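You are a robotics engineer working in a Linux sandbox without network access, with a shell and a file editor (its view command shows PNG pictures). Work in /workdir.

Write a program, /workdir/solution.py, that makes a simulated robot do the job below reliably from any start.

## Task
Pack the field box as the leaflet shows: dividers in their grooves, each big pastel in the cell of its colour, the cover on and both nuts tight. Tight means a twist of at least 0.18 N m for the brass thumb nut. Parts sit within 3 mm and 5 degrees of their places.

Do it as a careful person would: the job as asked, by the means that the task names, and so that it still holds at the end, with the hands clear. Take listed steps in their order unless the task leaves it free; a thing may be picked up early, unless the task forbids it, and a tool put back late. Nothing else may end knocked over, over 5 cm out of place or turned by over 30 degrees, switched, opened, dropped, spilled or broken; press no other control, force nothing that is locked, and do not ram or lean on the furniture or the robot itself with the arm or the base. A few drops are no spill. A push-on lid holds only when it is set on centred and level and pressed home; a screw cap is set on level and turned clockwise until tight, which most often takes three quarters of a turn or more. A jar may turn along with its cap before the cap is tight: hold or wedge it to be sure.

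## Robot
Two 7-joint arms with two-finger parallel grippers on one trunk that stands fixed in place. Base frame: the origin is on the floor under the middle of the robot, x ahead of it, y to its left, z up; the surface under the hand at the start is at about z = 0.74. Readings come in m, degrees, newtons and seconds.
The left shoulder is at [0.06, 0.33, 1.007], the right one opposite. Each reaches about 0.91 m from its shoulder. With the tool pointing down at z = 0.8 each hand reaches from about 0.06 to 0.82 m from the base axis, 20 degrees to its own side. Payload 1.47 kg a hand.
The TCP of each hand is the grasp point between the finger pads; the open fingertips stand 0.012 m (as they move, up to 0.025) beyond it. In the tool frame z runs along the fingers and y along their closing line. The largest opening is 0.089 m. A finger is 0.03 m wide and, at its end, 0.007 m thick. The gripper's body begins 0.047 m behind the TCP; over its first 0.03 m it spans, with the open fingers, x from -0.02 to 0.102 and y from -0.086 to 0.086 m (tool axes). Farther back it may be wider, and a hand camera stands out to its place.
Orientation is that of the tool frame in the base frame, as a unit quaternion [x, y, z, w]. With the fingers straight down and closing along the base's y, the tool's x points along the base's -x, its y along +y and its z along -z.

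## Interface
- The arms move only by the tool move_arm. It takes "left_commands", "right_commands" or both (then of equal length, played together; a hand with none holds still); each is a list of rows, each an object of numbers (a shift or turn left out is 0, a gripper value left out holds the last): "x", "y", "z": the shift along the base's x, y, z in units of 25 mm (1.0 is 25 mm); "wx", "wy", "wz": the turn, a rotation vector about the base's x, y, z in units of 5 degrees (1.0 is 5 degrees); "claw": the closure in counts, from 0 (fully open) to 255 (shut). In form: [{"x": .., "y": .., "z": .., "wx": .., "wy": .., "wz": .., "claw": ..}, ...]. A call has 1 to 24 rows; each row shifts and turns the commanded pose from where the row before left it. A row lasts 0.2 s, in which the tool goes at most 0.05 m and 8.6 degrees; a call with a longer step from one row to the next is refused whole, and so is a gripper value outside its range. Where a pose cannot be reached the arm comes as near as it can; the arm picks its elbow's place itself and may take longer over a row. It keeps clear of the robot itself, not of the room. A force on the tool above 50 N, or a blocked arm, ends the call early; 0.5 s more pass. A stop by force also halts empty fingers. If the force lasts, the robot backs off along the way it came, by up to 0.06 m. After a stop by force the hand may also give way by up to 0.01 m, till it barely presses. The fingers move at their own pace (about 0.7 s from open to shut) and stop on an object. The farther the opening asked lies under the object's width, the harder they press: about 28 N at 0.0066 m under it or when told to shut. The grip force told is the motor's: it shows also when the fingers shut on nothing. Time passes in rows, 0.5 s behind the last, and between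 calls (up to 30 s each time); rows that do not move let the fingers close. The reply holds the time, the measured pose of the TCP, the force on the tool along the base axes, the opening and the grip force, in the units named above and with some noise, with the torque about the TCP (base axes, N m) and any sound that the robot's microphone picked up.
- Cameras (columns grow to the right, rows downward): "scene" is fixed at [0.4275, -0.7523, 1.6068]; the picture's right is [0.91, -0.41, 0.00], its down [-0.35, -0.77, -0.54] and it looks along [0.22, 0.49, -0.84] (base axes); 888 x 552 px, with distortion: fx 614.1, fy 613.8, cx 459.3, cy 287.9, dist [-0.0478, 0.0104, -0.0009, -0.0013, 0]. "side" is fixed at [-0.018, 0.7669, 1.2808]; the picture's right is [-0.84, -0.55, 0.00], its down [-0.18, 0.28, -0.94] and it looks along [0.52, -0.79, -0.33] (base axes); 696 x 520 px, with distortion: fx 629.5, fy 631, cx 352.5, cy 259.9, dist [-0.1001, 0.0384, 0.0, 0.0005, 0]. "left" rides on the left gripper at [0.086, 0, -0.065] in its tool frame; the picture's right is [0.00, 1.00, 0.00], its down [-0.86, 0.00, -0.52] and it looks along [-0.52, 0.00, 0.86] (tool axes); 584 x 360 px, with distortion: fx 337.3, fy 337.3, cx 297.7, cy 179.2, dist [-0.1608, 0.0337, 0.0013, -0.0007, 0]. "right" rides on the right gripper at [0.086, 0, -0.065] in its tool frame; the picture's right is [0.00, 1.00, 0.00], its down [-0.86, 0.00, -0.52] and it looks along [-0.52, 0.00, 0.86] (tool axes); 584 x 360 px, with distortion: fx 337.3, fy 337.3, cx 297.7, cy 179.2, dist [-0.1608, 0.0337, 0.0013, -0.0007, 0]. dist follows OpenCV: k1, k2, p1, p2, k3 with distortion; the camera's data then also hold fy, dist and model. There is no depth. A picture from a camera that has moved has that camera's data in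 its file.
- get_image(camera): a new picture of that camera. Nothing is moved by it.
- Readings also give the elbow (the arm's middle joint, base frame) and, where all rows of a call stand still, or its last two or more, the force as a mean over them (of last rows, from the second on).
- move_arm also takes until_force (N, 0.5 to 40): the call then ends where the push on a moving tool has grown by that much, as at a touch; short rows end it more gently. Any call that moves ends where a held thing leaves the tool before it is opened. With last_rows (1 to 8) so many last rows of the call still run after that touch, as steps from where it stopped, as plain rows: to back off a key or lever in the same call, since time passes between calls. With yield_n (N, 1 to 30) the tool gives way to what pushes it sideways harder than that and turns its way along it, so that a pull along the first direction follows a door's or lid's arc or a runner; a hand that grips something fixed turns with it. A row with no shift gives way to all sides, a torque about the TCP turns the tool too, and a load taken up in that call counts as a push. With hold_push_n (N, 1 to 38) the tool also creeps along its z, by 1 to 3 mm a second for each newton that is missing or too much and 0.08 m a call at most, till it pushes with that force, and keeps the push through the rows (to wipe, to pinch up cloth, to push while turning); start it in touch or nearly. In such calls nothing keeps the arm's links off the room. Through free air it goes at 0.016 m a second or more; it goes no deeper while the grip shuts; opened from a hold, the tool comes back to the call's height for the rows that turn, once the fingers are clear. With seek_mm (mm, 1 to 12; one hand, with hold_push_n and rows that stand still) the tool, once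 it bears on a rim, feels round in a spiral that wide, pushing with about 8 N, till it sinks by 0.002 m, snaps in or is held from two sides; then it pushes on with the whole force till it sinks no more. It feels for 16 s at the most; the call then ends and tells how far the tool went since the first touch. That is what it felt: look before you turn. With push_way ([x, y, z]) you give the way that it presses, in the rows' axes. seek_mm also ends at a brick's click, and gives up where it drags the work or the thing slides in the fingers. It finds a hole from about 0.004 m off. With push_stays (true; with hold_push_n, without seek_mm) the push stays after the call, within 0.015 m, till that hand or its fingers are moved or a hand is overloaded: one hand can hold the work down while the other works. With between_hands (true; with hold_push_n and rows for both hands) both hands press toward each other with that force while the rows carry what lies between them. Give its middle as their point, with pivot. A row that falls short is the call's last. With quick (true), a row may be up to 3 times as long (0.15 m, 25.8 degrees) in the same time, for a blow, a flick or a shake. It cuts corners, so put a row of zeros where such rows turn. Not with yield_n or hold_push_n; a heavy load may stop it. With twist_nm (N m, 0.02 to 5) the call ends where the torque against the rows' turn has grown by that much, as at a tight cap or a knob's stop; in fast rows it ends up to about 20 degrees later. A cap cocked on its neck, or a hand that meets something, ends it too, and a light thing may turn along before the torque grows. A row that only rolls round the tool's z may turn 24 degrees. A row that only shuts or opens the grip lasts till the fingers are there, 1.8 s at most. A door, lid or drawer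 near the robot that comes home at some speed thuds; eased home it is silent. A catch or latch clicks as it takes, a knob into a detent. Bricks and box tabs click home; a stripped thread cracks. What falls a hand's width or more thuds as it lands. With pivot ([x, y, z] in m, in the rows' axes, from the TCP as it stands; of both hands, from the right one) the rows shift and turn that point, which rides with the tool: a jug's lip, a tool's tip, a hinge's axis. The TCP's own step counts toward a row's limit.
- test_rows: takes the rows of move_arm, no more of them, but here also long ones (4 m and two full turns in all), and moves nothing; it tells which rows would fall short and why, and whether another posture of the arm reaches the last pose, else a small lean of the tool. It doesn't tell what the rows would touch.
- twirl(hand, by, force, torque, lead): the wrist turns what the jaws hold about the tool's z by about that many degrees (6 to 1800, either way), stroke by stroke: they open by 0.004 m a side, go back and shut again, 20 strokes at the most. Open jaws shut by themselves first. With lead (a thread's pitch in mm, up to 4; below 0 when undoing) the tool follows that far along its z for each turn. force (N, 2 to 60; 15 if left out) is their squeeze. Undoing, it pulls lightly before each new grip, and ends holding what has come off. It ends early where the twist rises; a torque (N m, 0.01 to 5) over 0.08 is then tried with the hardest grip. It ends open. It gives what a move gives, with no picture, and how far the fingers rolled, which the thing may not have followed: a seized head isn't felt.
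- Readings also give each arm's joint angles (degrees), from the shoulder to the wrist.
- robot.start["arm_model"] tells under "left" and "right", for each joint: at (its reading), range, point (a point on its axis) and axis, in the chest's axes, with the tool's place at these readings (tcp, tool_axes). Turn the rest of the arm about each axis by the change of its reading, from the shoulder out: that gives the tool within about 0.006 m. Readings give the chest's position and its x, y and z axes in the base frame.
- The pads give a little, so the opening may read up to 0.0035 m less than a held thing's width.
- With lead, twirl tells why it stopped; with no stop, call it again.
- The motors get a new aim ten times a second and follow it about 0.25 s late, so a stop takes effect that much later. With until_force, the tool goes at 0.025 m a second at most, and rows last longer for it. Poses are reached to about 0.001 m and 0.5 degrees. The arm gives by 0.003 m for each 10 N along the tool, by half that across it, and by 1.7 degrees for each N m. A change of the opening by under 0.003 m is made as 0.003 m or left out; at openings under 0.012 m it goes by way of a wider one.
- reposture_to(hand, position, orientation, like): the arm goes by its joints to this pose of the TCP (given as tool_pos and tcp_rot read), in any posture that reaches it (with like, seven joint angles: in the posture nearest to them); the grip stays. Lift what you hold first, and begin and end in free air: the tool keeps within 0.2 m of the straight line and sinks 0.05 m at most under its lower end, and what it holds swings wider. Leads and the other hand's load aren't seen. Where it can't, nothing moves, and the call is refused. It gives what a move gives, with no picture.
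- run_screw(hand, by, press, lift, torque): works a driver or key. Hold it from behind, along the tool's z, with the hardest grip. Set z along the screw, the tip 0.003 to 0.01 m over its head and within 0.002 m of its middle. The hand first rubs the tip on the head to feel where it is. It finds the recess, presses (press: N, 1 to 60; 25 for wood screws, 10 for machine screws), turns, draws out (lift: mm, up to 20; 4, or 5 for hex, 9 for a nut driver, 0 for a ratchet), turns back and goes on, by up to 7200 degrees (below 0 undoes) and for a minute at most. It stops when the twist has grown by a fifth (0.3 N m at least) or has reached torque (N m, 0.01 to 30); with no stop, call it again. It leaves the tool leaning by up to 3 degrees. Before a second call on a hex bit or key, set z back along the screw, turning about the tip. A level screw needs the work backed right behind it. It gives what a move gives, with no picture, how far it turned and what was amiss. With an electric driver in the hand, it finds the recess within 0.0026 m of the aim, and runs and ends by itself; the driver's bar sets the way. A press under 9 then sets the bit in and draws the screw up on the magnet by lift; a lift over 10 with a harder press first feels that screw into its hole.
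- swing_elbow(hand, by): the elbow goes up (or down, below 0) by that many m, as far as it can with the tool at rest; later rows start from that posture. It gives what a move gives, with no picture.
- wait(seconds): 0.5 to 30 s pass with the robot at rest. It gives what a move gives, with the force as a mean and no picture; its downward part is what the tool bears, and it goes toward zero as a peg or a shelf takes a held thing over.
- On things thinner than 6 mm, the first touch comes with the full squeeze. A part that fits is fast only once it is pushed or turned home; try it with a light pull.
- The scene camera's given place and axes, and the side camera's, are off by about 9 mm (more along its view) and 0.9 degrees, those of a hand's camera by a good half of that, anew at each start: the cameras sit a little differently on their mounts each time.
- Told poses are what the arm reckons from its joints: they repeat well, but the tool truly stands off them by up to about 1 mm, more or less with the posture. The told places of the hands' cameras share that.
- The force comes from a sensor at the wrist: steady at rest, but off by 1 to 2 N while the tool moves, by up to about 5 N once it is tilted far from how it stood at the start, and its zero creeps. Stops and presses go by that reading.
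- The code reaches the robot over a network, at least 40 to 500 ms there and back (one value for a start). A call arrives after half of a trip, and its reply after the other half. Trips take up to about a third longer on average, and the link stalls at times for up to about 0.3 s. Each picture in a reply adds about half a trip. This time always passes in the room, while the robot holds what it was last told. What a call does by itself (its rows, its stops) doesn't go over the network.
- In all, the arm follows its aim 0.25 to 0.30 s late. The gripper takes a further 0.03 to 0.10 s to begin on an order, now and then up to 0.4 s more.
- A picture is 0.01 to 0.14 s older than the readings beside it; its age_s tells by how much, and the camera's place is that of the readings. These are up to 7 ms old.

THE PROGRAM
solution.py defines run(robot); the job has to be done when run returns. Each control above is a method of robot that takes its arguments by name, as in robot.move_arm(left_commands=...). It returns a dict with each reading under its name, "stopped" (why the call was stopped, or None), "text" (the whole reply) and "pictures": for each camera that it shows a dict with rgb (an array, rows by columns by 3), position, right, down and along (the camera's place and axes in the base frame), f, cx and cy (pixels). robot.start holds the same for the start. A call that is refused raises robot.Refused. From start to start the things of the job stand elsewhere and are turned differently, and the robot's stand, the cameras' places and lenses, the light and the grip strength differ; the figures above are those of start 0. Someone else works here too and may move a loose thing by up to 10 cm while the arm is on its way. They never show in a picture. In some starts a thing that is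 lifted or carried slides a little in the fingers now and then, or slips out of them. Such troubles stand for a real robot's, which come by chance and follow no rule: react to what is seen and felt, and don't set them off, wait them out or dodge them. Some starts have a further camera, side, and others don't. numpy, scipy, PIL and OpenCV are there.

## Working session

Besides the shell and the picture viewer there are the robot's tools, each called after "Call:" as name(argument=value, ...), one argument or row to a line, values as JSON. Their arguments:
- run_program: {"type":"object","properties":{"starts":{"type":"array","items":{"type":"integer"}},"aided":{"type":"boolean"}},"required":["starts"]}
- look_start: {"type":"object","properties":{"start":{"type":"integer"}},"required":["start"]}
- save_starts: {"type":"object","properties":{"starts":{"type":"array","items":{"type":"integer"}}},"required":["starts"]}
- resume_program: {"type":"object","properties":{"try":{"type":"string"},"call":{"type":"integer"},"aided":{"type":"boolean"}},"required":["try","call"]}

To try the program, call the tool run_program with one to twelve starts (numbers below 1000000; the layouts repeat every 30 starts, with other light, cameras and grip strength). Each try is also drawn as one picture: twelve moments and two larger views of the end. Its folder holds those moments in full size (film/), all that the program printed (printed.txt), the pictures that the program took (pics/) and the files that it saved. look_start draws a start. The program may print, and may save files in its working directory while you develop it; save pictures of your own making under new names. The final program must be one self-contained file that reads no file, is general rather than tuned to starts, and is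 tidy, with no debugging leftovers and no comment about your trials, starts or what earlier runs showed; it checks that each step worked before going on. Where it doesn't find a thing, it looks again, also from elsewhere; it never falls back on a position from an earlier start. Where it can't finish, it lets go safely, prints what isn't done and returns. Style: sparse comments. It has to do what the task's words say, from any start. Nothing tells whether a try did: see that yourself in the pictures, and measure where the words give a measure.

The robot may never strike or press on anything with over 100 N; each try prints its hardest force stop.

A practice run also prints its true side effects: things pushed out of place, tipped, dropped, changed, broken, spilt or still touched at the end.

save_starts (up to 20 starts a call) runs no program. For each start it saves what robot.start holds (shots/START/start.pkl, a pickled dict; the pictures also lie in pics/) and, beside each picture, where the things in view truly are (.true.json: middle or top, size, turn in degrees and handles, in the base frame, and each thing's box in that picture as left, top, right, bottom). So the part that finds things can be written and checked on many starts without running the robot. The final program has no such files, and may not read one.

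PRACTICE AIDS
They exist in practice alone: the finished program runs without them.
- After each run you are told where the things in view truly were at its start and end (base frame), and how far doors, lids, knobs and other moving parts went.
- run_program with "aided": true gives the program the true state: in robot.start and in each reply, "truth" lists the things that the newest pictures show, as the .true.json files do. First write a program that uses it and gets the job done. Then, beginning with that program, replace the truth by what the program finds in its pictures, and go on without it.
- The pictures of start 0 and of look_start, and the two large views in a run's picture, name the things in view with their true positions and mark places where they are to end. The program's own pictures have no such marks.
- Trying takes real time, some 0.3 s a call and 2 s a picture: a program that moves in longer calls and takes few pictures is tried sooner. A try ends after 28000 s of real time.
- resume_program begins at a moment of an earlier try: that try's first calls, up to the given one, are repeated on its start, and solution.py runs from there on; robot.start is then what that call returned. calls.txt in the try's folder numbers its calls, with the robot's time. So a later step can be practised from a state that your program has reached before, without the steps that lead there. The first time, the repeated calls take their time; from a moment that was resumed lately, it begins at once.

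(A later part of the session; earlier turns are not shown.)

```bash
cd /workdir; ls runs | tail -8; head -90 runs/011_start1/log.txt | cut -c1-220
```

```text
010_start6
010_start9
011_start0
011_start1
011_start10
011_start19
011_start23
011_start5
      2 reposture_to None t=8 [0.5806, -0.2504, 0.9797] [] [-0.02, -0.01, 0.0]
      4 view 0
      6 view 1
      8 view 2
      10 view 3
      12 view 4
      14 view 5
      16 view 6
      18 view 7
      20 view 8
all cover (740.9 55.3 756.5 y0.1 p-0.4 t0.4); green  (526.6 -413.2 765.9 y82.0 p-17.1 t17.1); teal p (769.5 -369.8 759.0 y0.1 p-2.2 t2.2); blue p (767.0 -484.3 759.7 y0.1 p0.5 t0.5); purple (626.3 -433.5 758.2 y69.8 p7.1
box (731.1 -199.7 784.2 y0.0 p-0.0 t0.0) mount [3.3 0.1 3.0|-0.1 -0.1 0.5] (array([139.74217, 138.48549, 136.79544], dtype=float32), np.float32(1.0996301)) ['green', 'teal', 'blue', 'purple', 'yellow', 'orange', 'red', '
== long divider call 20 t=39
      23 view 9
      25 view 10
  located long divider (598.1 -199.7 775.5 y90.0 p-0.0 t0.0) ERR(0.1 0.3 0.0 y0.0 tilt0)
  chose 0.00 [598.1 -199.7 786.5|-0.0 0.0 90.0] rel [0.0 0.0 11.0|0.0 0.0 0.0] (0.004, 0.02, True) [-53  18  66 125  -8  44 -73]
      28 view 11
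    29 feel [598.1 -199.8 795.4|-0.2 0.3 89.7] e [-0.  -0.1  0.9] [-0.2  0.3 -0.3] F [0.1, -0.3, -0.2] T [0.05, 0.02, -0.01] w 19.5  
    30 feel [598.6 -199.1 786.3|0.4 -0.2 90.2] e [ 0.5  0.6 -0.2] [ 0.4 -0.2  0.2] F [0.3, 0.2, 0.0] T [-0.02, 0.03, 0.0] w 19.5  
    31 grip 0.0 -> 4.0 24.1
      36 view 12
   held [2.6 -0.2 1.8|0.2 -2.6 -0.2] 0.94 ERR(-0.7 -2.0 0.8 y0.1 tilt1)
   box (731.1 -199.4 784.4 y-0.0 p-0.0 t0.0) 0.95
    37 move [732.5 -197.8 823.6|2.3 0.2 -90.0] e [ 1.1 -0.1  0.2] [-0.4 -0.  -0.2] F [-0.1, 0.0, -0.3] T [0.0, -0.02, 0.0] w 4.0  
    38 move [731.0 -197.7 821.1|2.8 0.0 -90.0] e [-0.4 -0.   0.7] [ 0.1 -0.2 -0.2] F [0.1, -0.3, -0.4] T [0.05, 0.01, 0.0] w 4.0  
    39 feel [731.2 -197.5 814.7|2.9 0.0 -90.0] e [-0.2  0.2 24.8] [ 0.3 -0.2 -0.2] F [-0.1, -0.4, 0.5] T [0.11, 0.02, 0.01] w 4.0 TOUCH 
    40 move [730.7 -197.9 819.3|2.3 0.1 -90.0] e [-0.5 -0.4 -0.4] [-0.3 -0.1 -0.2] F [-0.1, -0.2, -0.5] T [0.04, -0.01, 0.0] w 4.0  
    41 move [731.1 -197.4 816.8|2.8 0.4 -89.7] e [-0.1  0.1  0.1] [0.2 0.2 0.2] F [-0.2, -0.6, -0.7] T [0.07, -0.04, 0.0] w 4.0  
    42 feel [731.6 -197.0 815.0|2.8 0.3 -89.7] e [ 0.4  0.5 25.1] [0.1 0.1 0.2] F [-0.3, -0.3, 0.8] T [0.09, -0.01, 0.02] w 4.0 TOUCH 
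    43 move [731.3 -198.3 819.8|2.6 0.3 -89.7] e [-0.4 -0.6 -0.2] [-0.   0.1  0.2] F [-0.1, -0.4, -0.6] T [0.07, -0.01, -0.01] w 4.0  
    44 move [731.5 -196.7 816.2|2.7 0.2 -90.2] e [-0.2  1.  -0.8] [ 0.1  0.1 -0.3] F [0.0, -0.2, -0.3] T [0.04, -0.01, 0.0] w 4.0  
    45 feel [731.7 -197.0 814.6|3.0 0.2 -90.2] e [-0.   0.7 24.7] [ 0.4  0.1 -0.3] F [0.2, -0.5, 0.0] T [0.08, 0.03, 0.0] w 4.0 TOUCH 
    46 move [731.4 -198.8 819.8|1.9 -0.1 -89.6] e [ 0.4 -0.8  0.2] [-0.8 -0.3  0.2] F [-0.3, -0.4, -0.5] T [0.03, 0.02, -0.03] w 4.0  
    47 move [730.4 -197.3 816.4|2.8 0.3 -89.7] e [-0.6  0.7 -0.2] [0.1 0.1 0.2] F [0.0, -0.3, -0.3] T [0.05, 0.0, 0.0] w 4.0  
    48 feel [731.2 -197.2 814.5|3.2 0.4 -89.8] e [ 0.2  0.8 24.6] [0.5 0.2 0. ] F [-0.4, -0.5, 0.8] T [0.13, 0.01, 0.04] w 4.0 TOUCH 
    49 move [730.6 -197.2 819.0|2.5 -0.1 -89.8] e [-0.9  0.  -0.5] [-0.1 -0.3 -0. ] F [-0.1, -0.3, -0.5] T [0.04, -0.02, 0.0] w 4.0  
    50 move [732.2 -197.5 816.4|2.6 0.5 -89.8] e [ 0.7 -0.3 -0.1] [-0.   0.3  0. ] F [0.1, -0.2, -0.4] T [0.04, 0.01, 0.0] w 4.0  
    51 feel [732.2 -197.0 814.6|2.8 0.4 -89.8] e [ 0.7  0.2 24.7] [0.2 0.2 0. ] F [0.2, -0.6, 0.2] T [0.1, 0.01, -0.01] w 4.0 TOUCH 
    52 move [732.0 -198.3 819.8|2.4 -0.1 -89.7] e [ 0.3 -0.1  0.2] [-0.3 -0.3  0.2] F [0.2, 0.9, -0.1] T [0.05, 0.0, 0.02] w 4.0  
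    53 move [731.7 -198.8 816.2|2.4 0.5 -90.2] e [ 0.  -0.6 -0.4] [-0.2  0.3 -0.3] F [0.2, -0.4, -0.5] T [0.04, -0.04, 0.03] w 4.0  
    54 feel [731.2 -198.1 815.3|2.5 0.2 -90.1] e [-0.5  0.1 25.4] [-0.1  0.1 -0.2] F [0.0, -0.1, 0.1] T [0.08, 0.02, 0.01] w 4.0 TOUCH 
    55 move [731.1 -198.4 820.5|2.4 0.3 -90.2] e [ 0.3 -0.9  0.2] [-0.2  0.2 -0.3] F [0.1, -0.3, -0.3] T [0.05, 0.01, 0.0] w 4.0  
    56 move [730.4 -196.9 816.9|2.8 -0.1 -89.6] e [-0.4  0.6 -0.4] [ 0.2 -0.3  0.2] F [0.3, -0.1, -0.4] T [0.02, 0.04, 0.01] w 4.0  
    57 feel [730.6 -197.0 814.4|3.0 -0.1 -89.5] e [-0.2  0.5 24.5] [ 0.4 -0.3  0.3] F [-0.1, -0.5, 0.9] T [0.09, -0.02, 0.0] w 4.0 TOUCH 
    58 move [731.2 -197.4 818.6|2.3 0.6 -90.2] e [-0.8 -0.  -0.8] [-0.4  0.5 -0.3] F [0.1, -0.3, -0.3] T [0.05, 0.02, 0.0] w 4.0  
    59 move [732.8 -197.4 816.8|2.8 0.0 -89.6] e [ 0.8 -0.   0.4] [ 0.1 -0.2  0.2] F [-0.2, -0.3, -0.3] T [0.04, -0.02, 0.0] w 4.0  
    60 feel [732.4 -197.4 814.6|2.9 0.0 -89.7] e [ 0.4 -0.  24.7] [ 0.3 -0.2  0.2] F [0.3, -0.1, 0.6] T [0.11, -0.02, -0.03] w 4.0 TOUCH 
    61 move [731.3 -198.3 819.4|2.3 0.2 -89.6] e [ 0.2  0.1 -0.2] [-0.3 -0.   0.2] F [-0.1, -0.2, -0.5] T [0.03, -0.01, 0.0] w 4.0  
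    62 move [731.2 -198.6 816.9|2.8 0.1 -90.2] e [ 0.1 -0.2  0.3] [ 0.2 -0.1 -0.3] F [-0.2, 0.0, -0.4] T [0.02, -0.03, 0.0] w 4.0  
    63 feel [731.3 -198.5 814.6|2.8 0.1 -90.2] e [ 0.2 -0.1 24.7] [ 0.2 -0.1 -0.3] F [-0.1, -0.3, 0.2] T [0.09, 0.01, 0.01] w 4.0 TOUCH 
    64 move [731.0 -197.7 819.1|2.3 0.2 -89.6] e [-0.1 -0.7 -0.5] [-0.3 -0.   0.2] F [-0.1, -0.3, -0.4] T [0.05, -0.01, 0.0] w 4.0  
    65 move [730.9 -197.0 816.9|2.8 0.2 -90.2] e [-0.2  0.   0.3] [ 0.1 -0.  -0.3] F [-0.1, -0.3, -0.3] T [0.05, -0.02, 0.0] w 4.0  
    66 feel [731.1 -196.6 814.5|2.9 0.2 -90.1] e [ 0.   0.4 24.6] [ 0.3 -0.  -0.2] F [-0.1, -0.2, 0.6] T [0.08, 0.01, 0.01] w 4.0 TOUCH 
    67 move [731.7 -197.8 819.0|2.4 0.3 -89.6] e [-0.4  0.2 -0.5] [-0.2  0.1  0.2] F [-0.3, -0.1, -0.5] T [0.02, -0.04, 0.0] w 4.0  
    68 move [732.0 -197.7 817.2|2.9 0.2 -89.6] e [-0.1  0.3  0.7] [ 0.3 -0.   0.2] F [-0.2, 0.0, -0.3] T [0.01, -0.03, 0.0] w 4.0  
    69 feel [732.4 -198.2 814.4|3.0 0.3 -89.6] e [ 0.3 -0.2 24.5] [0.4 0.1 0.2] F [-0.1, -0.3, 0.2] T [0.07, 0.0, 0.01] w 4.0 TOUCH 
    70 move [730.6 -198.5 818.8|2.4 -0.2 -90.2] e [ 0.  -0.6 -0.6] [-0.2 -0.3 -0.3] F [0.1, 0.0, -0.4] T [0.0, 0.02, 0.0] w 4.0  
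    71 move [731.0 -197.1 817.6|2.5 0.2 -90.2] e [0.4 0.8 1.2] [-0.1  0.1 -0.3] F [0.0, 0.0, -0.5] T [0.0, -0.01, 0.0] w 4.0  
    72 feel [731.0 -197.6 814.9|2.6 0.3 -90.1] e [ 0.4  0.3 25. ] [-0.   0.2 -0.2] F [-0.1, -0.3, 0.5] T [0.1, 0.0, 0.01] w 4.0 TOUCH 
    73 move [731.7 -196.5 819.5|2.6 0.3 -89.5] e [-0.1  0.4 -0.4] [-0.   0.1  0.3] F [-0.1, 0.0, -0.5] T [0.0, -0.02, 0.0] w 4.0  
    74 move [732.0 -197.5 817.8|2.5 -0.2 -90.1] e [ 0.2 -0.6  0.9] [-0.1 -0.4 -0.3] F [0.0, 0.0, -0.2] T [-0.01, 0.0, 0.0] w 4.0  
    75 feel [731.5 -197.4 814.5|2.9 -0.3 -90.0] e [-0.3 -0.5 24.6] [ 0.3 -0.5 -0.2] F [0.1, -0.2, 0.2] T [0.05, 0.01, 0.0] w 4.0 TOUCH 
    76 move [731.5 -198.2 818.8|2.3 0.7 -89.7] e [-0.1  0.4 -0.7] [-0.3  0.6  0.2] F [0.3, -0.2, -0.6] T [0.03, 0.04, -0.01] w 4.0  
    77 move [731.5 -198.5 817.8|2.4 -0.1 -89.7] e [-0.1  0.1  1.3] [-0.3 -0.3  0.2] F [-0.2, 0.1, -0.3] T [0.03, -0.03, 0.0] w 4.0  
    78 feel [731.8 -198.4 814.8|2.7 -0.1 -89.7] e [ 0.2  0.2 24.9] [ 0.1 -0.3  0.2] F [0.0, 0.1, 0.1] T [0.05, -0.01, 0.0] w 4.0 TOUCH 
  !! sink: it does not go in
    82 feel [598.1 -201.7 790.0|-2.4 -0.2 90.2] e [ 0.2 -0.2  7.9] [ 0.2  0.  -0. ] F [0.1, -0.2, -0.2] T [0.05, -0.01, -0.01] w 4.0 TOUCH 
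    83 grip 20.0 -> 20.1 0.0
== long divider call 85 t=174
      87 view 13
      89 view 14
  located long divider (598.4 -204.1 775.1 y90.1 p-0.0 t0.0) ERR(0.4 -0.1 -0.4 y0.1 tilt0)
  chose 0.00 [598.4 -204.1 786.1|-0.0 0.0 90.1] rel [0.0 0.0 11.0|0.0 0.0 0.0] (0.004, 0.02, True) [-51  16  64 125  -4  45 -75]
      92 view 15
    93 feel [598.8 -204.2 793.0|0.2 -0.1 90.4] e [ 0.4 -0.1 -1.1] [ 0.2 -0.1  0.3] F [0.0, 0.0, -0.2] T [0.01, -0.01, 0.0] w 20.5  
    94 feel [598.5 -204.2 786.1|0.2 -0.1 89.9] e [ 0.1 -0.1  0. ] [ 0.2 -0.1 -0.2] F [0.1, -0.2, -0.1] T [0.04, 0.01, 0.0] w 20.5  
    95 grip 0.0 -> 4.0 24.0
      100 view 16
   held [1.9 -0.2 1.9|0.2 -2.7 -0.2] 0.91 ERR(-0.1 -2.0 1.9 y-0.3 tilt0)
   box (731.1 -200.0 784.4 y0.0 p-0.0 t0.0) 0.95
    101 move [730.6 -197.9 823.6|2.5 0.4 -90.0] e [-0.8  0.4 -0.6] [-0.2  0.2 -0.2] F [0.0, 0.1, -0.3] T [-0.01, 0.0, 0.0] w 4.0  
    102 move [731.8 -199.2 821.9|2.3 0.4 -90.0] e [ 0.4 -0.9  0.7] [-0.4  0.2 -0.2] F [-0.2, -0.1, 0.0] T [0.01, -0.03, 0.0] w 4.0  
    103 feel [732.5 -198.5 815.9|3.1 0.3 -89.5] e [ 1.1 -0.2 25.2] [0.4 0.1 0.3] F [-0.1, -0.1, 0.5] T [0.1, -0.01, 0.0] w 4.0 TOUCH 
    104 move [730.6 -198.3 820.3|2.5 -0.1 -90.0] e [-0.6 -0.2 -0.6] [-0.2 -0.3 -0.2] F [0.0, -0.1, -0.2] T [0.01, -0.01, 0.0] w 4.0  
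    105 move [731.8 -198.1 818.3|2.6 0.5 -89.5] e [0.6 0.  0.4] [-0.1  0.3  0.3] F [0.1, -0.1, -0.3] T [0.02, 0.01, 0.0] w 4.0  
    106 feel [732.1 -198.2 816.3|2.6 0.5 -89.5] e [ 0.9 -0.1 25.6] [-0.1  0.3  0.3] F [-0.1, -0.1, -0.2] T [0.02, -0.04, -0.01] w 4.0 TOUCH 
    107 move [731.1 -198.1 821.8|2.5 -0.1 -90.0] e [-0.6  0.3  0.5] [-0.2 -0.3 -0.2] F [0.1, -0.2, -0.5] T [0.03, 0.02, 0.0] w 4.0  
    108 move [731.5 -198.9 818.2|3.1 0.3 -90.0] e [-0.2 -0.5 -0.1] [ 0.4  0.1 -0.2] F [-0.2, 0.0, -0.4] T [0.0, -0.03, 0.0] w 4.0  
    109 feel [731.7 -198.6 815.3|3.2 0.3 -90.0] e [-0.  -0.2 24.6] [ 0.5  0.1 -0.2] F [0.0, -0.2, 0.5] T [0.08, 0.01, 0.01] w 4.0 TOUCH 
```

```bash
cd /workdir; for s in 0 1 5 10 19 23; do echo "## $s"; grep -E "^==|held|!!|STOP|HEARD|in place|located" runs/011_start$s/log.txt | cut -c1-170 | head -28; done
```

```text
## 0
== long divider call 20 t=42
  located long divider (597.9 -199.6 775.2 y90.0 p-0.0 t0.0) ERR(-0.1 0.4 -0.3 y0.0 tilt0)
   held [0.1 0.1 0.9|-0.1 -0.7 -0.1] 0.91 ERR(-0.5 0.2 2.5 y0.3 tilt0)
  !! sink: it does not go in
== long divider call 86 t=183
  located long divider (598.3 -199.6 776.0 y89.9 p-0.0 t0.0) ERR(0.3 0.4 0.5 y-0.1 tilt0)
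   held [0.0 0.0 -0.1|0.0 0.6 -0.0] 0.91 ERR(-0.1 0.4 0.2 y-0.2 tilt0)
  in place long divider True [-0.2 -0.0 -0.2|-0.2 0.1 0.2] 0.90 ERR(-0.4 0.9 0.4 y0.4 tilt0)
== short divider call 112 t=229
  located short divider (612.4 60.5 775.6 y90.0 p0.0 t0.0) ERR(-0.6 0.5 0.1 y-0.0 tilt0)
   held [0.4 0.1 1.4|0.0 -2.2 -0.0] 0.91 ERR(0.6 0.8 0.5 y-0.0 tilt1)
  !! sink: it does not go in
== short divider call 177 t=334
  located short divider (568.0 -459.7 775.2 y90.0 p-0.0 t0.0) ERR(-0.0 0.3 -0.3 y-0.0 tilt0)
   held [0.4 0.1 1.5|0.0 -2.2 -0.0] 0.90 ERR(1.3 0.3 0.4 y-0.2 tilt0)
  !! sink: it does not go in
== short divider call 241 t=429
  located short divider (554.6 60.3 775.5 y90.0 p-0.0 t0.0) ERR(-0.4 0.3 -0.0 y0.0 tilt0)
   held [0.5 0.2 1.3|-0.0 -1.9 -0.1] 0.92 ERR(0.8 0.3 0.3 y-0.2 tilt0)
  !! sink: it does not go in
== short divider call 305 t=529
  located short divider (612.4 59.7 775.0 y90.0 p-0.0 t0.0) ERR(-0.6 -0.3 -0.5 y-0.0 tilt0)
   held [0.7 0.1 1.5|0.0 -2.3 -0.1] 0.88 ERR(1.1 0.0 0.9 y-0.4 tilt0)
  !! sink: it does not go in
== short divider call 369 t=623
  located short divider (567.8 -461.4 775.2 y90.2 p0.0 t0.0) ERR(-0.2 -0.4 -0.3 y0.2 tilt0)
   held [-0.5 -0.0 0.6|-0.0 -0.6 0.1] 0.86 ERR(-0.7 0.2 -0.3 y-0.2 tilt0)
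  !! refit_box: the box is not where it was
## 1
== long divider call 20 t=39
  located long divider (598.1 -199.7 775.5 y90.0 p-0.0 t0.0) ERR(0.1 0.3 0.0 y0.0 tilt0)
   held [2.6 -0.2 1.8|0.2 -2.6 -0.2] 0.94 ERR(-0.7 -2.0 0.8 y0.1 tilt1)
  !! sink: it does not go in
== long divider call 85 t=174
  located long divider (598.4 -204.1 775.1 y90.1 p-0.0 t0.0) ERR(0.4 -0.1 -0.4 y0.1 tilt0)
   held [1.9 -0.2 1.9|0.2 -2.7 -0.2] 0.91 ERR(-0.1 -2.0 1.9 y-0.3 tilt0)
  !! sink: it does not go in
== long divider call 149 t=270
  located long divider (598.3 -207.0 775.9 y90.3 p-0.0 t0.0) ERR(0.3 0.0 0.4 y0.3 tilt0)
   held [3.0 -0.2 1.8|0.2 -2.4 -0.2] 0.93 ERR(-0.6 -1.8 0.7 y-0.5 tilt0)
  !! sink: it does not go in
== long divider call 213 t=365
  located long divider (598.1 -210.7 775.8 y90.2 p-0.0 t0.0) ERR(0.1 0.3 0.3 y0.2 tilt0)
   held [2.4 -0.2 1.7|0.2 -2.5 -0.2] 0.93 ERR(0.0 -1.8 1.9 y-0.0 tilt0)
  !! sink: it does not go in
## 5
== long divider call 20 t=43
  located long divider (597.9 -198.5 775.5 y90.1 p0.0 t0.0) ERR(-0.1 1.5 0.0 y0.1 tilt0)
   held [0.9 -0.2 1.3|0.0 -1.3 0.1] 0.94 ERR(-0.3 -0.4 0.0 y0.3 tilt0)
  !! sink: it does not go in
== long divider call 85 t=184
  located long divider (598.0 -200.6 775.2 y90.2 p0.0 t0.0) ERR(-0.0 1.4 -1.3 y0.2 tilt0)
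   held [1.4 -0.2 0.7|0.1 -0.7 0.2] 0.95 ERR(-0.3 -1.8 2.6 y0.3 tilt0)
  !! sink: it does not go in
== long divider call 149 t=287
  located long divider (598.3 -202.5 775.6 y90.1 p0.0 t0.0) ERR(0.3 1.5 0.1 y0.1 tilt0)
   held [0.9 -0.2 1.4|0.0 -1.5 0.1] 0.94 ERR(-0.1 -1.5 0.2 y0.5 tilt0)
  !! sink: it does not go in
== long divider call 213 t=394
  located long divider (597.9 -204.9 775.5 y89.9 p0.0 t0.0) ERR(-0.1 1.1 0.0 y-0.1 tilt0)
   held [1.1 -0.2 0.9|0.0 -2.1 0.1] 0.95 ERR(0.2 -1.3 0.8 y0.3 tilt0)
  !! sink: it does not go in
## 10
== long divider call 20 t=43
  located long divider (548.2 -248.9 775.8 y90.1 p-0.0 t0.0) ERR(0.2 1.1 0.3 y0.1 tilt0)
      34 STOP stopped in row 15 (right hand): the held thing left the tool; the commanded pose is now the measured one
  !! move: it left the fingers
== long divider call 35 t=103
  located long divider (519.0 -525.8 775.7 y90.1 p0.0 t0.0) ERR(-100.0 -276.8 -31.8 y2.1 tilt16)
   held [2.7 -0.0 0.2|0.0 -0.1 -0.1] 0.60 ERR(61.8 -2.6 12.5 y1.9 tilt16)
  !! sink: it does not go in
== long divider call 129 t=290
  located long divider (518.9 -527.8 774.9 y90.2 p0.0 t0.0) ERR(-93.1 -266.8 -24.6 y3.2 tilt89)
   held [1.4 -0.1 0.9|0.0 -1.3 -0.0] 0.84 ERR(68.9 10.9 20.9 y2.8 tilt89)
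  !! sink: it does not go in
== long divider call 211 t=432
  !! locate: it is not in sight
## 19
== long divider call 20 t=38
  located long divider (597.7 -200.0 775.3 y90.0 p-0.0 t0.0) ERR(-0.3 -0.0 -0.2 y-0.0 tilt0)
   held [0.6 -0.1 0.6|-0.0 -0.4 -0.0] 0.98 ERR(-0.6 -0.7 -1.2 y0.1 tilt0)
  in place long divider True [0.5 -0.1 -1.1|0.0 0.3 0.0] 0.91 ERR(-0.2 -0.4 -0.7 y-0.0 tilt0)
== short divider call 47 t=115
  located short divider (613.0 59.9 775.5 y90.0 p-0.0 t0.0) ERR(-0.0 -0.1 0.0 y-0.0 tilt0)
   held [0.2 -0.2 0.7|-0.0 -0.7 0.0] 0.96 ERR(-0.2 -0.6 0.0 y-0.3 tilt0)
  in place short divider True [0.0 -0.1 -0.6|0.7 -0.0 -0.1] 0.88 ERR(-1.1 0.1 -0.5 y-0.3 tilt0)
== short divider call 73 t=155
  located short divider (554.6 59.9 775.3 y90.1 p-0.0 t0.0) ERR(-0.4 -0.1 -0.2 y0.1 tilt0)
   held [0.1 -0.1 1.0|-0.0 -0.4 0.0] 0.97 ERR(-0.0 0.0 -0.5 y0.0 tilt0)
  in place short divider True [-0.0 0.5 -1.4|0.2 0.2 0.1] 0.92 ERR(-0.2 -1.1 -1.4 y-0.1 tilt0)
== short divider call 99 t=192
  located short divider (568.1 -460.1 775.6 y89.9 p-0.0 t0.0) ERR(0.1 -0.1 0.1 y-0.1 tilt0)
   held [-0.0 -0.2 1.0|-0.0 -1.1 -0.0] 0.96 ERR(-0.0 -0.6 0.8 y-0.5 tilt0)
  in place short divider True [0.0 0.2 -0.7|-0.5 -0.0 0.1] 0.90 ERR(-0.5 -0.7 -0.4 y-0.2 tilt0)
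== green pastel call 131 t=237
  located green pastel (690.6 -619.5 748.2 y29.5 p1.4 t1.4) ERR(-1.4 -0.5 -1.8 y-0.5 tilt179)
   held [2.0 -0.4 0.7|-0.0 0.7 0.2] 0.59 ERR(0.8 0.0 -1.5 y-0.1 tilt179)
  in place green pastel False [-2.8 0.2 1.7|0.0 -7.4 2.0] 0.59 ERR(-1.2 -1.1 1.5 y-0.2 tilt179)
== teal pastel call 155 t=274
  located teal pastel (766.6 -369.5 758.1 y0.2 p-0.9 t0.9) ERR(-1.4 0.5 -2.9 y0.2 tilt0)
   held [0.9 -0.1 1.3|-0.0 -3.7 -0.2] 0.54 ERR(-1.0 -0.5 -1.8 y-0.4 tilt1)
  in place teal pastel False None 0.41 [([0.765, -0.169, 0.77], 2.0, 104)]
== blue pastel call 179 t=304
  located blue pastel (733.7 -539.1 758.5 y100.9 p-2.6 t2.6) ERR(-0.3 -0.1 -2.5 y-0.1 tilt0)
   held [-0.3 -0.2 0.9|-0.0 5.4 -0.1] 0.69 ERR(-0.5 -0.4 -1.9 y0.1 tilt2)
  in place blue pastel False [2.6 -1.1 0.9|-0.0 -3.1 -3.7] 0.69 ERR(-1.0 -0.3 0.7 y1.1 tilt0)
## 23
== long divider call 20 t=44
  located long divider (548.7 -251.0 775.1 y89.9 p-0.0 t0.0) ERR(0.7 -1.0 -0.4 y-0.1 tilt0)
   held [1.6 0.1 0.3|-0.0 -0.5 -0.0] 0.72 ERR(-0.5 -2.4 0.5 y-0.2 tilt0)
  !! sink: it does not go in
== long divider call 85 t=187
  located long divider (548.9 -252.1 775.0 y90.2 p-0.0 t0.0) ERR(0.9 -1.1 -0.5 y0.2 tilt0)
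   held [1.2 0.1 0.3|-0.0 -0.2 -0.0] 0.73 ERR(0.0 -3.1 1.3 y-0.2 tilt0)
  in place long divider True [0.6 0.2 -0.5|0.6 0.1 0.0] 0.88 ERR(0.5 -1.4 -0.5 y-0.2 tilt0)
== short divider call 120 t=250
  located short divider (518.2 -511.0 775.4 y89.9 p-0.0 t0.0) ERR(0.2 -1.0 -0.1 y-0.1 tilt0)
   held [2.3 0.5 0.3|0.0 -0.6 0.0] 0.73 ERR(2.1 -1.6 7.6 y-0.3 tilt1)
  !! sink: it does not go in
== short divider call 186 t=361
  located short divider (564.0 9.0 774.7 y89.9 p-0.0 t0.0) ERR(1.0 -1.0 -0.8 y-0.1 tilt0)
   held [0.5 -0.0 0.8|0.1 -0.3 0.0] 0.74 ERR(1.2 -1.3 -0.2 y-0.3 tilt0)
  in place short divider True [0.1 0.3 -0.4|0.3 0.0 -0.1] 0.89 ERR(0.5 -1.1 -0.3 y-0.2 tilt0)
== short divider call 212 t=406
  located short divider (506.0 -13.2 775.1 y89.9 p-0.0 t0.0) ERR(1.0 -23.2 -0.4 y-0.1 tilt0)
  !! take: it has moved
== short divider call 220 t=419
  located short divider (517.8 -513.4 775.0 y89.6 p0.0 t0.0) ERR(-0.2 -1.4 -0.5 y-0.4 tilt0)
   held [0.2 0.1 0.7|0.0 -0.6 -0.1] 0.75 ERR(0.7 -0.8 -1.0 y0.0 tilt0)
  in place short divider True [-0.0 0.5 -0.4|-0.0 0.1 0.1] 0.89 ERR(0.5 -0.9 -0.3 y-0.1 tilt0)
== short divider call 246 t=471
  located short divider (506.1 -13.3 775.2 y89.9 p-0.0 t0.0) ERR(1.1 -23.3 -0.3 y-0.1 tilt0)
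      259 STOP stopped in row 9 (right hand): the held thing left the tool; the commanded pose is now the measured one
  !! move: it left the fingers
== short divider call 260 t=496
```

```bash
cd /workdir && wc -l src/*.py && cat src/a_geo.py src/b_arm.py src/c_shapes.py
```

```text
   84 src/a_geo.py
  102 src/b_arm.py
  136 src/c_shapes.py
  224 src/d_view.py
   60 src/e_site.py
  149 src/f_parts.py
  379 src/g_job.py
 1134 total
"""Packs the field box: dividers, pastels, cover and nuts, with the right hand and its camera."""
import copy
import functools
import itertools
from collections import namedtuple

import cv2
import numpy as np
from scipy.optimize import linear_sum_assignment
from scipy.spatial import ConvexHull
from scipy.spatial.transform import Rotation

MM = 0.001
X, Y, Z = np.eye(3)


class Trouble(Exception):
    """A step did not work."""


# ---------------------------------------------------------------- frames

def frame(place=(0, 0, 0), turn=np.eye(3)):
    T = np.eye(4)
    T[:3, :3], T[:3, 3] = turn, place
    return T


def spin(axis, degrees):
    return Rotation.from_rotvec(np.radians(degrees) * np.asarray(axis, float)).as_matrix()


def twist(v):
    return frame(v[:3], Rotation.from_rotvec(v[3:]).as_matrix())


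def untwist(T):
    return np.r_[T[:3, 3], Rotation.from_matrix(T[:3, :3]).as_rotvec()]


def inverse(T):
    return frame(-T[:3, 3] @ T[:3, :3], T[:3, :3].T)


def apply(T, points):
    return np.asarray(points) @ T[:3, :3].T + T[:3, 3]


def shifted(T, by):
    return frame(T[:3, 3] + by, T[:3, :3])


def turned(T, yaw):
    return T @ frame(turn=spin(Z, yaw))


def apart(A, B):
    return np.linalg.norm(A[:3, 3] - B[:3, 3])


def unit(v):
    return v / np.maximum(np.linalg.norm(v, axis=-1, keepdims=True), 1e-12)


def heading(v):
    return np.degrees(np.arctan2(v[1], v[0]))


def wrapped(degrees, period=360):
    return (degrees + period / 2) % period - period / 2


def angle(a, b):
    return np.degrees(np.arctan2(np.linalg.norm(np.cross(a, b)), np.dot(a, b)))


def bend(a, b):
    """The shortest turn that takes direction a to direction b."""
    return spin(unit(np.cross(a, b)), angle(a, b))


def attitude(yaw, lean=0.0, roll=0.0):
    """Fingers down, camera on the side `yaw`; `lean` swings the fingertips towards that side."""
    return spin(Z, yaw) @ spin(Y, -lean) @ spin(X, roll) @ np.diag([1.0, -1.0, -1.0])


# ---------------------------------------------------------------- the arm

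SHOULDER = np.array([0.06, -0.33, 1.007])
WIDTHS = np.array([0, 5.6, 11.6, 22.8, 32.8, 46.7, 68, 88.7]) * MM
COUNTS = [255, 240, 220, 190, 160, 120, 60, 0]
TIPS = np.array([24.4, 25.2, 25.5, 25.2, 24.9, 23.4, 19.3, 12.4]) * MM
OPEN = WIDTHS[-1]


def tip(width):
    """How far the fingertips stand beyond the TCP."""
    return np.interp(width, WIDTHS, TIPS)


def azimuth(point):
    return heading(point - SHOULDER)


def swivel(T):
    """How far the hand is turned from facing away from the shoulder."""
    return wrapped(heading(bend(T[:3, 2], -Z) @ T[:3, 0]) - azimuth(T[:3, 3]))


def lean_and_yaw(T):
    """Splits an attitude so that blending two of them keeps the last joint in its range."""
    return np.r_[Rotation.from_matrix(bend(-Z, T[:3, 2])).as_rotvec(degrees=True), swivel(T) + azimuth(T[:3, 3])]


def reachable(T):
    """Whether the arm gets there with its elbow up and its wrist bent well away from straight."""
    down = T[:3, 2]
    flange = T[:3, 3] - 0.247 * down - SHOULDER
    wrist = flange - 0.076 * unit(flange - flange @ down * down)
    span = np.linalg.norm(wrist)
    if not 0.17 < span < 0.642 or abs(swivel(T)) > 150:
        return False
    forearm = angle(wrist, -Z) - np.degrees(np.arccos((span ** 2 + 0.0346) / (0.702 * span))) - 12
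    return np.degrees(np.arctan2(down @ unit(wrist * (1, 1, 0)), -down[2])) < forearm - 15


class Arm:
    def __init__(self, robot):
        self.robot = robot
        self.holding = None
        self.note(robot.start)

    def note(self, reply):
        self.reply = reply
        self.T = frame(reply["right_tool_pos"], Rotation.from_quat(reply["right_tcp_rot"]).as_matrix())
        self.width = reply["right_gripper_width"]
        return reply.get("stopped")

    def run(self, rows, **options):
        for i in range(0, len(rows), 24):
            stopped = self.note(self.robot.move_arm(right_commands=rows[i:i + 24], **options))
            if self.holding and self.width < self.holding / 2:
                self.holding = None
                raise Trouble("it left the fingers")
            if stopped and not options:
                raise Trouble(stopped)
            if stopped:
                return True
        return False

    def move(self, T, width=None, step=30 * MM, **options):
        """Goes straight from the measured pose to T; tells whether a touch ended the move."""
        shift = T[:3, 3] - self.T[:3, 3]
        a, b = lean_and_yaw(self.T), lean_and_yaw(T)
        n = int(np.ceil(max(np.linalg.norm(shift) / step, np.linalg.norm(b - a) / 8, 1)))
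        turns = [spin(v[:3], 1) @ attitude(v[3]) for v in np.linspace(a, b, n + 1)]
        rows = []
        for before, after in zip(turns, turns[1:]):
            turn = Rotation.from_matrix(after @ before.T).as_rotvec(degrees=True)
            rows.append(dict(zip(("x", "y", "z", "wx", "wy", "wz"), map(float, np.r_[shift / n / 0.025, turn / 5]))))
        if width is not None:
            rows[0]["claw"] = float(np.interp(width, WIDTHS, COUNTS))
        return self.run(rows, **options)

    def feel(self, T, force=2.5, step=MM):
        return self.move(T, step=step, until_force=force)

    def rise(self, by, step=10 * MM):
        self.move(shifted(self.T, by * Z), step=step)

    def grip(self, width):
        self.holding = None
        self.run([{"claw": float(np.interp(width, WIDTHS, COUNTS))}])

    def park_left(self):
        away = (np.array([0.35, 0.4, 1.0]) - self.reply["left_tool_pos"]) / 0.025 / 16
        self.note(self.robot.move_arm(left_commands=[dict(zip("xyz", map(float, away)))] * 16))

    def contorted(self):
        joints = self.reply["right_joint angles"]
        return abs(joints[2]) > 50 or abs(joints[4]) > 90 or joints[5] < 5

    def unfold(self):
        """Brings the arm into its elbow-up posture, high over the table."""
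        self.note(self.robot.reposture_to(hand="right", position=[0.58, -0.25, 0.98], orientation=[1, 0, 0, 0],
                                          like=[9, 12, 0, 100, 0, 65, 9]))


# ---------------------------------------------------------------- shapes (sizes in mm)

def block(x, y, z):
    return np.array([x, y, z], float).T * MM


def slab(x, y, z):
    return block((-x, x), (-y, y), z)


def grid_on(bounds, counts):
    return bounds[0] + np.array(list(np.ndindex(*counts))) / (np.array(counts) - 1) * (bounds[1] - bounds[0])


def ring(a, b, z, n):
    t = np.arange(n) * 2 * np.pi / n
    return np.c_[a * np.cos(t), b * np.sin(t), np.full(n, z)]


def closed(points):
    return [*points, points[0]]


def oblong(x, y, z):
    return closed([(x, y, z), (-x, y, z), (-x, -y, z), (x, -y, z)])


def twice(lines):
    return [np.array(line) * (s, s, 1) for line in lines for s in (1, -1)]


def hidden(eye, points, blocks):
    """Which points have one of the blocks between themselves and the eye."""
    if not len(blocks):
        return np.zeros(len(points), bool)
    t = (np.asarray(blocks)[:, :, None] - points) / (unit(eye - points) + 1e-9)
    enter, leave = t.min(1).max(2), t.max(1).min(2)
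    return ((leave - np.maximum(enter, 0) > 0.3 * MM) & (enter < np.linalg.norm(eye - points, axis=1))).any(0)


class Shape:
    """Short pieces of edge: sharp lines, rims with a known outside, and the hulls of rounded bodies."""

    def __init__(self, lines=(), blocks=(), rounds=(), rims=(), spacing=4.0):
        self.blocks = [b + np.array([[0.05], [-0.05]]) * MM for b in blocks]
        none = np.zeros(3)
        edges = [(a, b, none, none) for line in lines for a, b in zip(line, line[1:])]
        edges += [(a, b, outside, none) for a, b, outside in rims]
        for points in rounds:
            hull = ConvexHull(points)
            for i, j in np.ndindex(len(hull.simplices), 3):
                k = hull.neighbors[i, j]
                one, other = hull.equations[[i, k], :3]
                if i < k and one @ other < 0.9999:
                    edges.append((*points[np.delete(hull.simplices[i], j)], one, other))
        pieces = []
        for a, b, one, other in np.array(edges, float):
            n = max(1, round(np.linalg.norm(b - a) / spacing))
            pieces += [((a + (b - a) * (i + 0.5) / n) * MM, (b - a) / n / 2 * MM, one, other) for i in range(n)]
        self.points, self.halves, self.one, self.other = np.array(pieces).transpose(1, 0, 2)

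    def seen_from(self, eye):
        """The middles and half lengths of the visible pieces, and which way is out on an outline."""
        one, other = (np.sum((eye - self.points) * n, 1) for n in (self.one, self.other))
        keep = np.flatnonzero(one * other <= 0)
        keep = keep[~hidden(eye, self.points[keep], self.blocks)]
        return self.points[keep], self.halves[keep], (self.one + self.other)[keep]


def hand_blocks(width, margin=0.0):
    """The fingers in the tool frame."""
    y, z = width / 2 / MM, tip(width) / MM
    half = [block((-15, 15), (y, y + 7), (z - 40, z)), block((-8, 8), (y, y + 14), (z - 45, z - 9.5)),
            block((-18, 18), (y, y + 30), (-47, z - 41))]
    return [b + [[-margin], [margin]] for b in half + [np.sort(b * (1, -1, 1), 0) for b in half]]


def finger_shape():
    """The outline of the open fingers as the hand camera sees it."""
    rims = [((11, 44.8, 11.9), (-11, 44.8, 11.9), Z), ((-15.35, 44.8, 6), (-15.35, 44.8, -14.5), -X),
            ((15, 52, 10), (15, 52, -2), Y), ((15, 47.5, 11.2), (15, 50, 11.2), Z), ((8, 58.2, -3), (8, 58.2, -20), Y)]
    return Shape(rims=[np.array(rim) * (1, s, 1) for rim in rims for s in (1, -1)], spacing=1.5)


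def box_shape():
    """The origin is the middle of the rim; y runs from stud to stud."""
    notch = ((0, -2.45), (3.5, -2.45), (3.5, 2.45), (0, 2.45))
    side = [(70.1, -86.1, 0), *[(70.1 + d, y + s, 0) for y in (-44, 0, 44) for d, s in notch], (70.1, 86.1, 0),
            *[(-s, 86.1 + d, 0) for d, s in notch], (-70.1, 86.1, 0)]
    corners = [[(79, y, 0), (79, y, -33)] for y in (110, -110)]
    studs = [np.r_[ring(3, 3, 0, 16), ring(3, 3, 19, 16)] + (0, y, 0) for y in (100, -100)]
    return Shape(twice([side, *corners]) + [oblong(79, 110, 0)], [slab(79, 110, (-33, 0))], studs)


def divider_shape(half, notches, stand=0):
    """The origin is the middle of the top edge; x runs along it. `stand` adds the battens that hold it."""
    stops = [-half, *[x + s for x in notches for s in (-2.5, 2.5)], half]
    teeth = list(zip(stops[::2], stops[1::2]))
    blocks = [slab(half, 2, (-25, -12.5))] + [block(t, (-2, 2), (-13, 0)) for t in teeth]
    lines = [closed([(a, 2, 0), (b, 2, 0), (b, -2, 0), (a, -2, 0)]) for a, b in teeth] + [oblong(half, 2, -25)]
    lines += [[(x, y, 0), (x, y, -25 if abs(x) == half else -12.5)] for x in stops for y in (2, -2)]
    if stand:
        blocks.append(slab(stand, 10.5, (-26, -17)))
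        lines += [[(-stand, y, -17), (stand, y, -17)] for y in (10.5, -10.5)]
    return Shape(lines, blocks)


def cover_shape():
    """The origin is the middle of the plate's top; y runs from hole to hole."""
    holes = [closed(ring(3.9, 3.9, 0, 16) + (0, y, 0)) for y in (99.8, -99.8)]
    handle = np.array(oblong(7.4, 39.4, 0) + oblong(7.4, 39.4, 25), float)
    return Shape([oblong(78.7, 110, 0), *holes], [slab(7, 39, (0, 24))], [handle])


def pastel_shape():
    """x runs along it."""
    rings = [ring(11.2 - d, 10 - d, s * x, 24) for d, x in ((0, 27.3), (2.5, 29.8)) for s in (1, -1)]
    return Shape(rounds=[np.concatenate(rings)[:, [2, 0, 1]]], spacing=3)


def nut_shape():
    """The origin is its middle; z points from the boss to the top face."""
    drums = ((12.8, (-3.5, 7.5)), (7.9, (-7.5, -3.5)))
    lines = [closed(ring(r, r, z, n)) for r, z, n in ((3.1, 7.5, 12), (3.1, -7.5, 12), (12.8, 7.5, 24), (7.9, -7.5, 16))]
    blocks = [slab(x * r, y * r, z) for r, z in drums for x, y in ((0.92, 0.38), (0.7, 0.7), (0.38, 0.92))]
    return Shape(lines, blocks, [np.r_[ring(r, r, z[0], 24), ring(r, r, z[1], 24)] for r, z in drums], spacing=3)


def stud_shape():
    """The part that stands out of the cover."""
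    return Shape(rounds=[np.r_[ring(3, 3, 4, 16), ring(3, 3, 19, 16)]], spacing=2)


FINGERS, BOX, STUD = finger_shape(), box_shape(), stud_shape()
```

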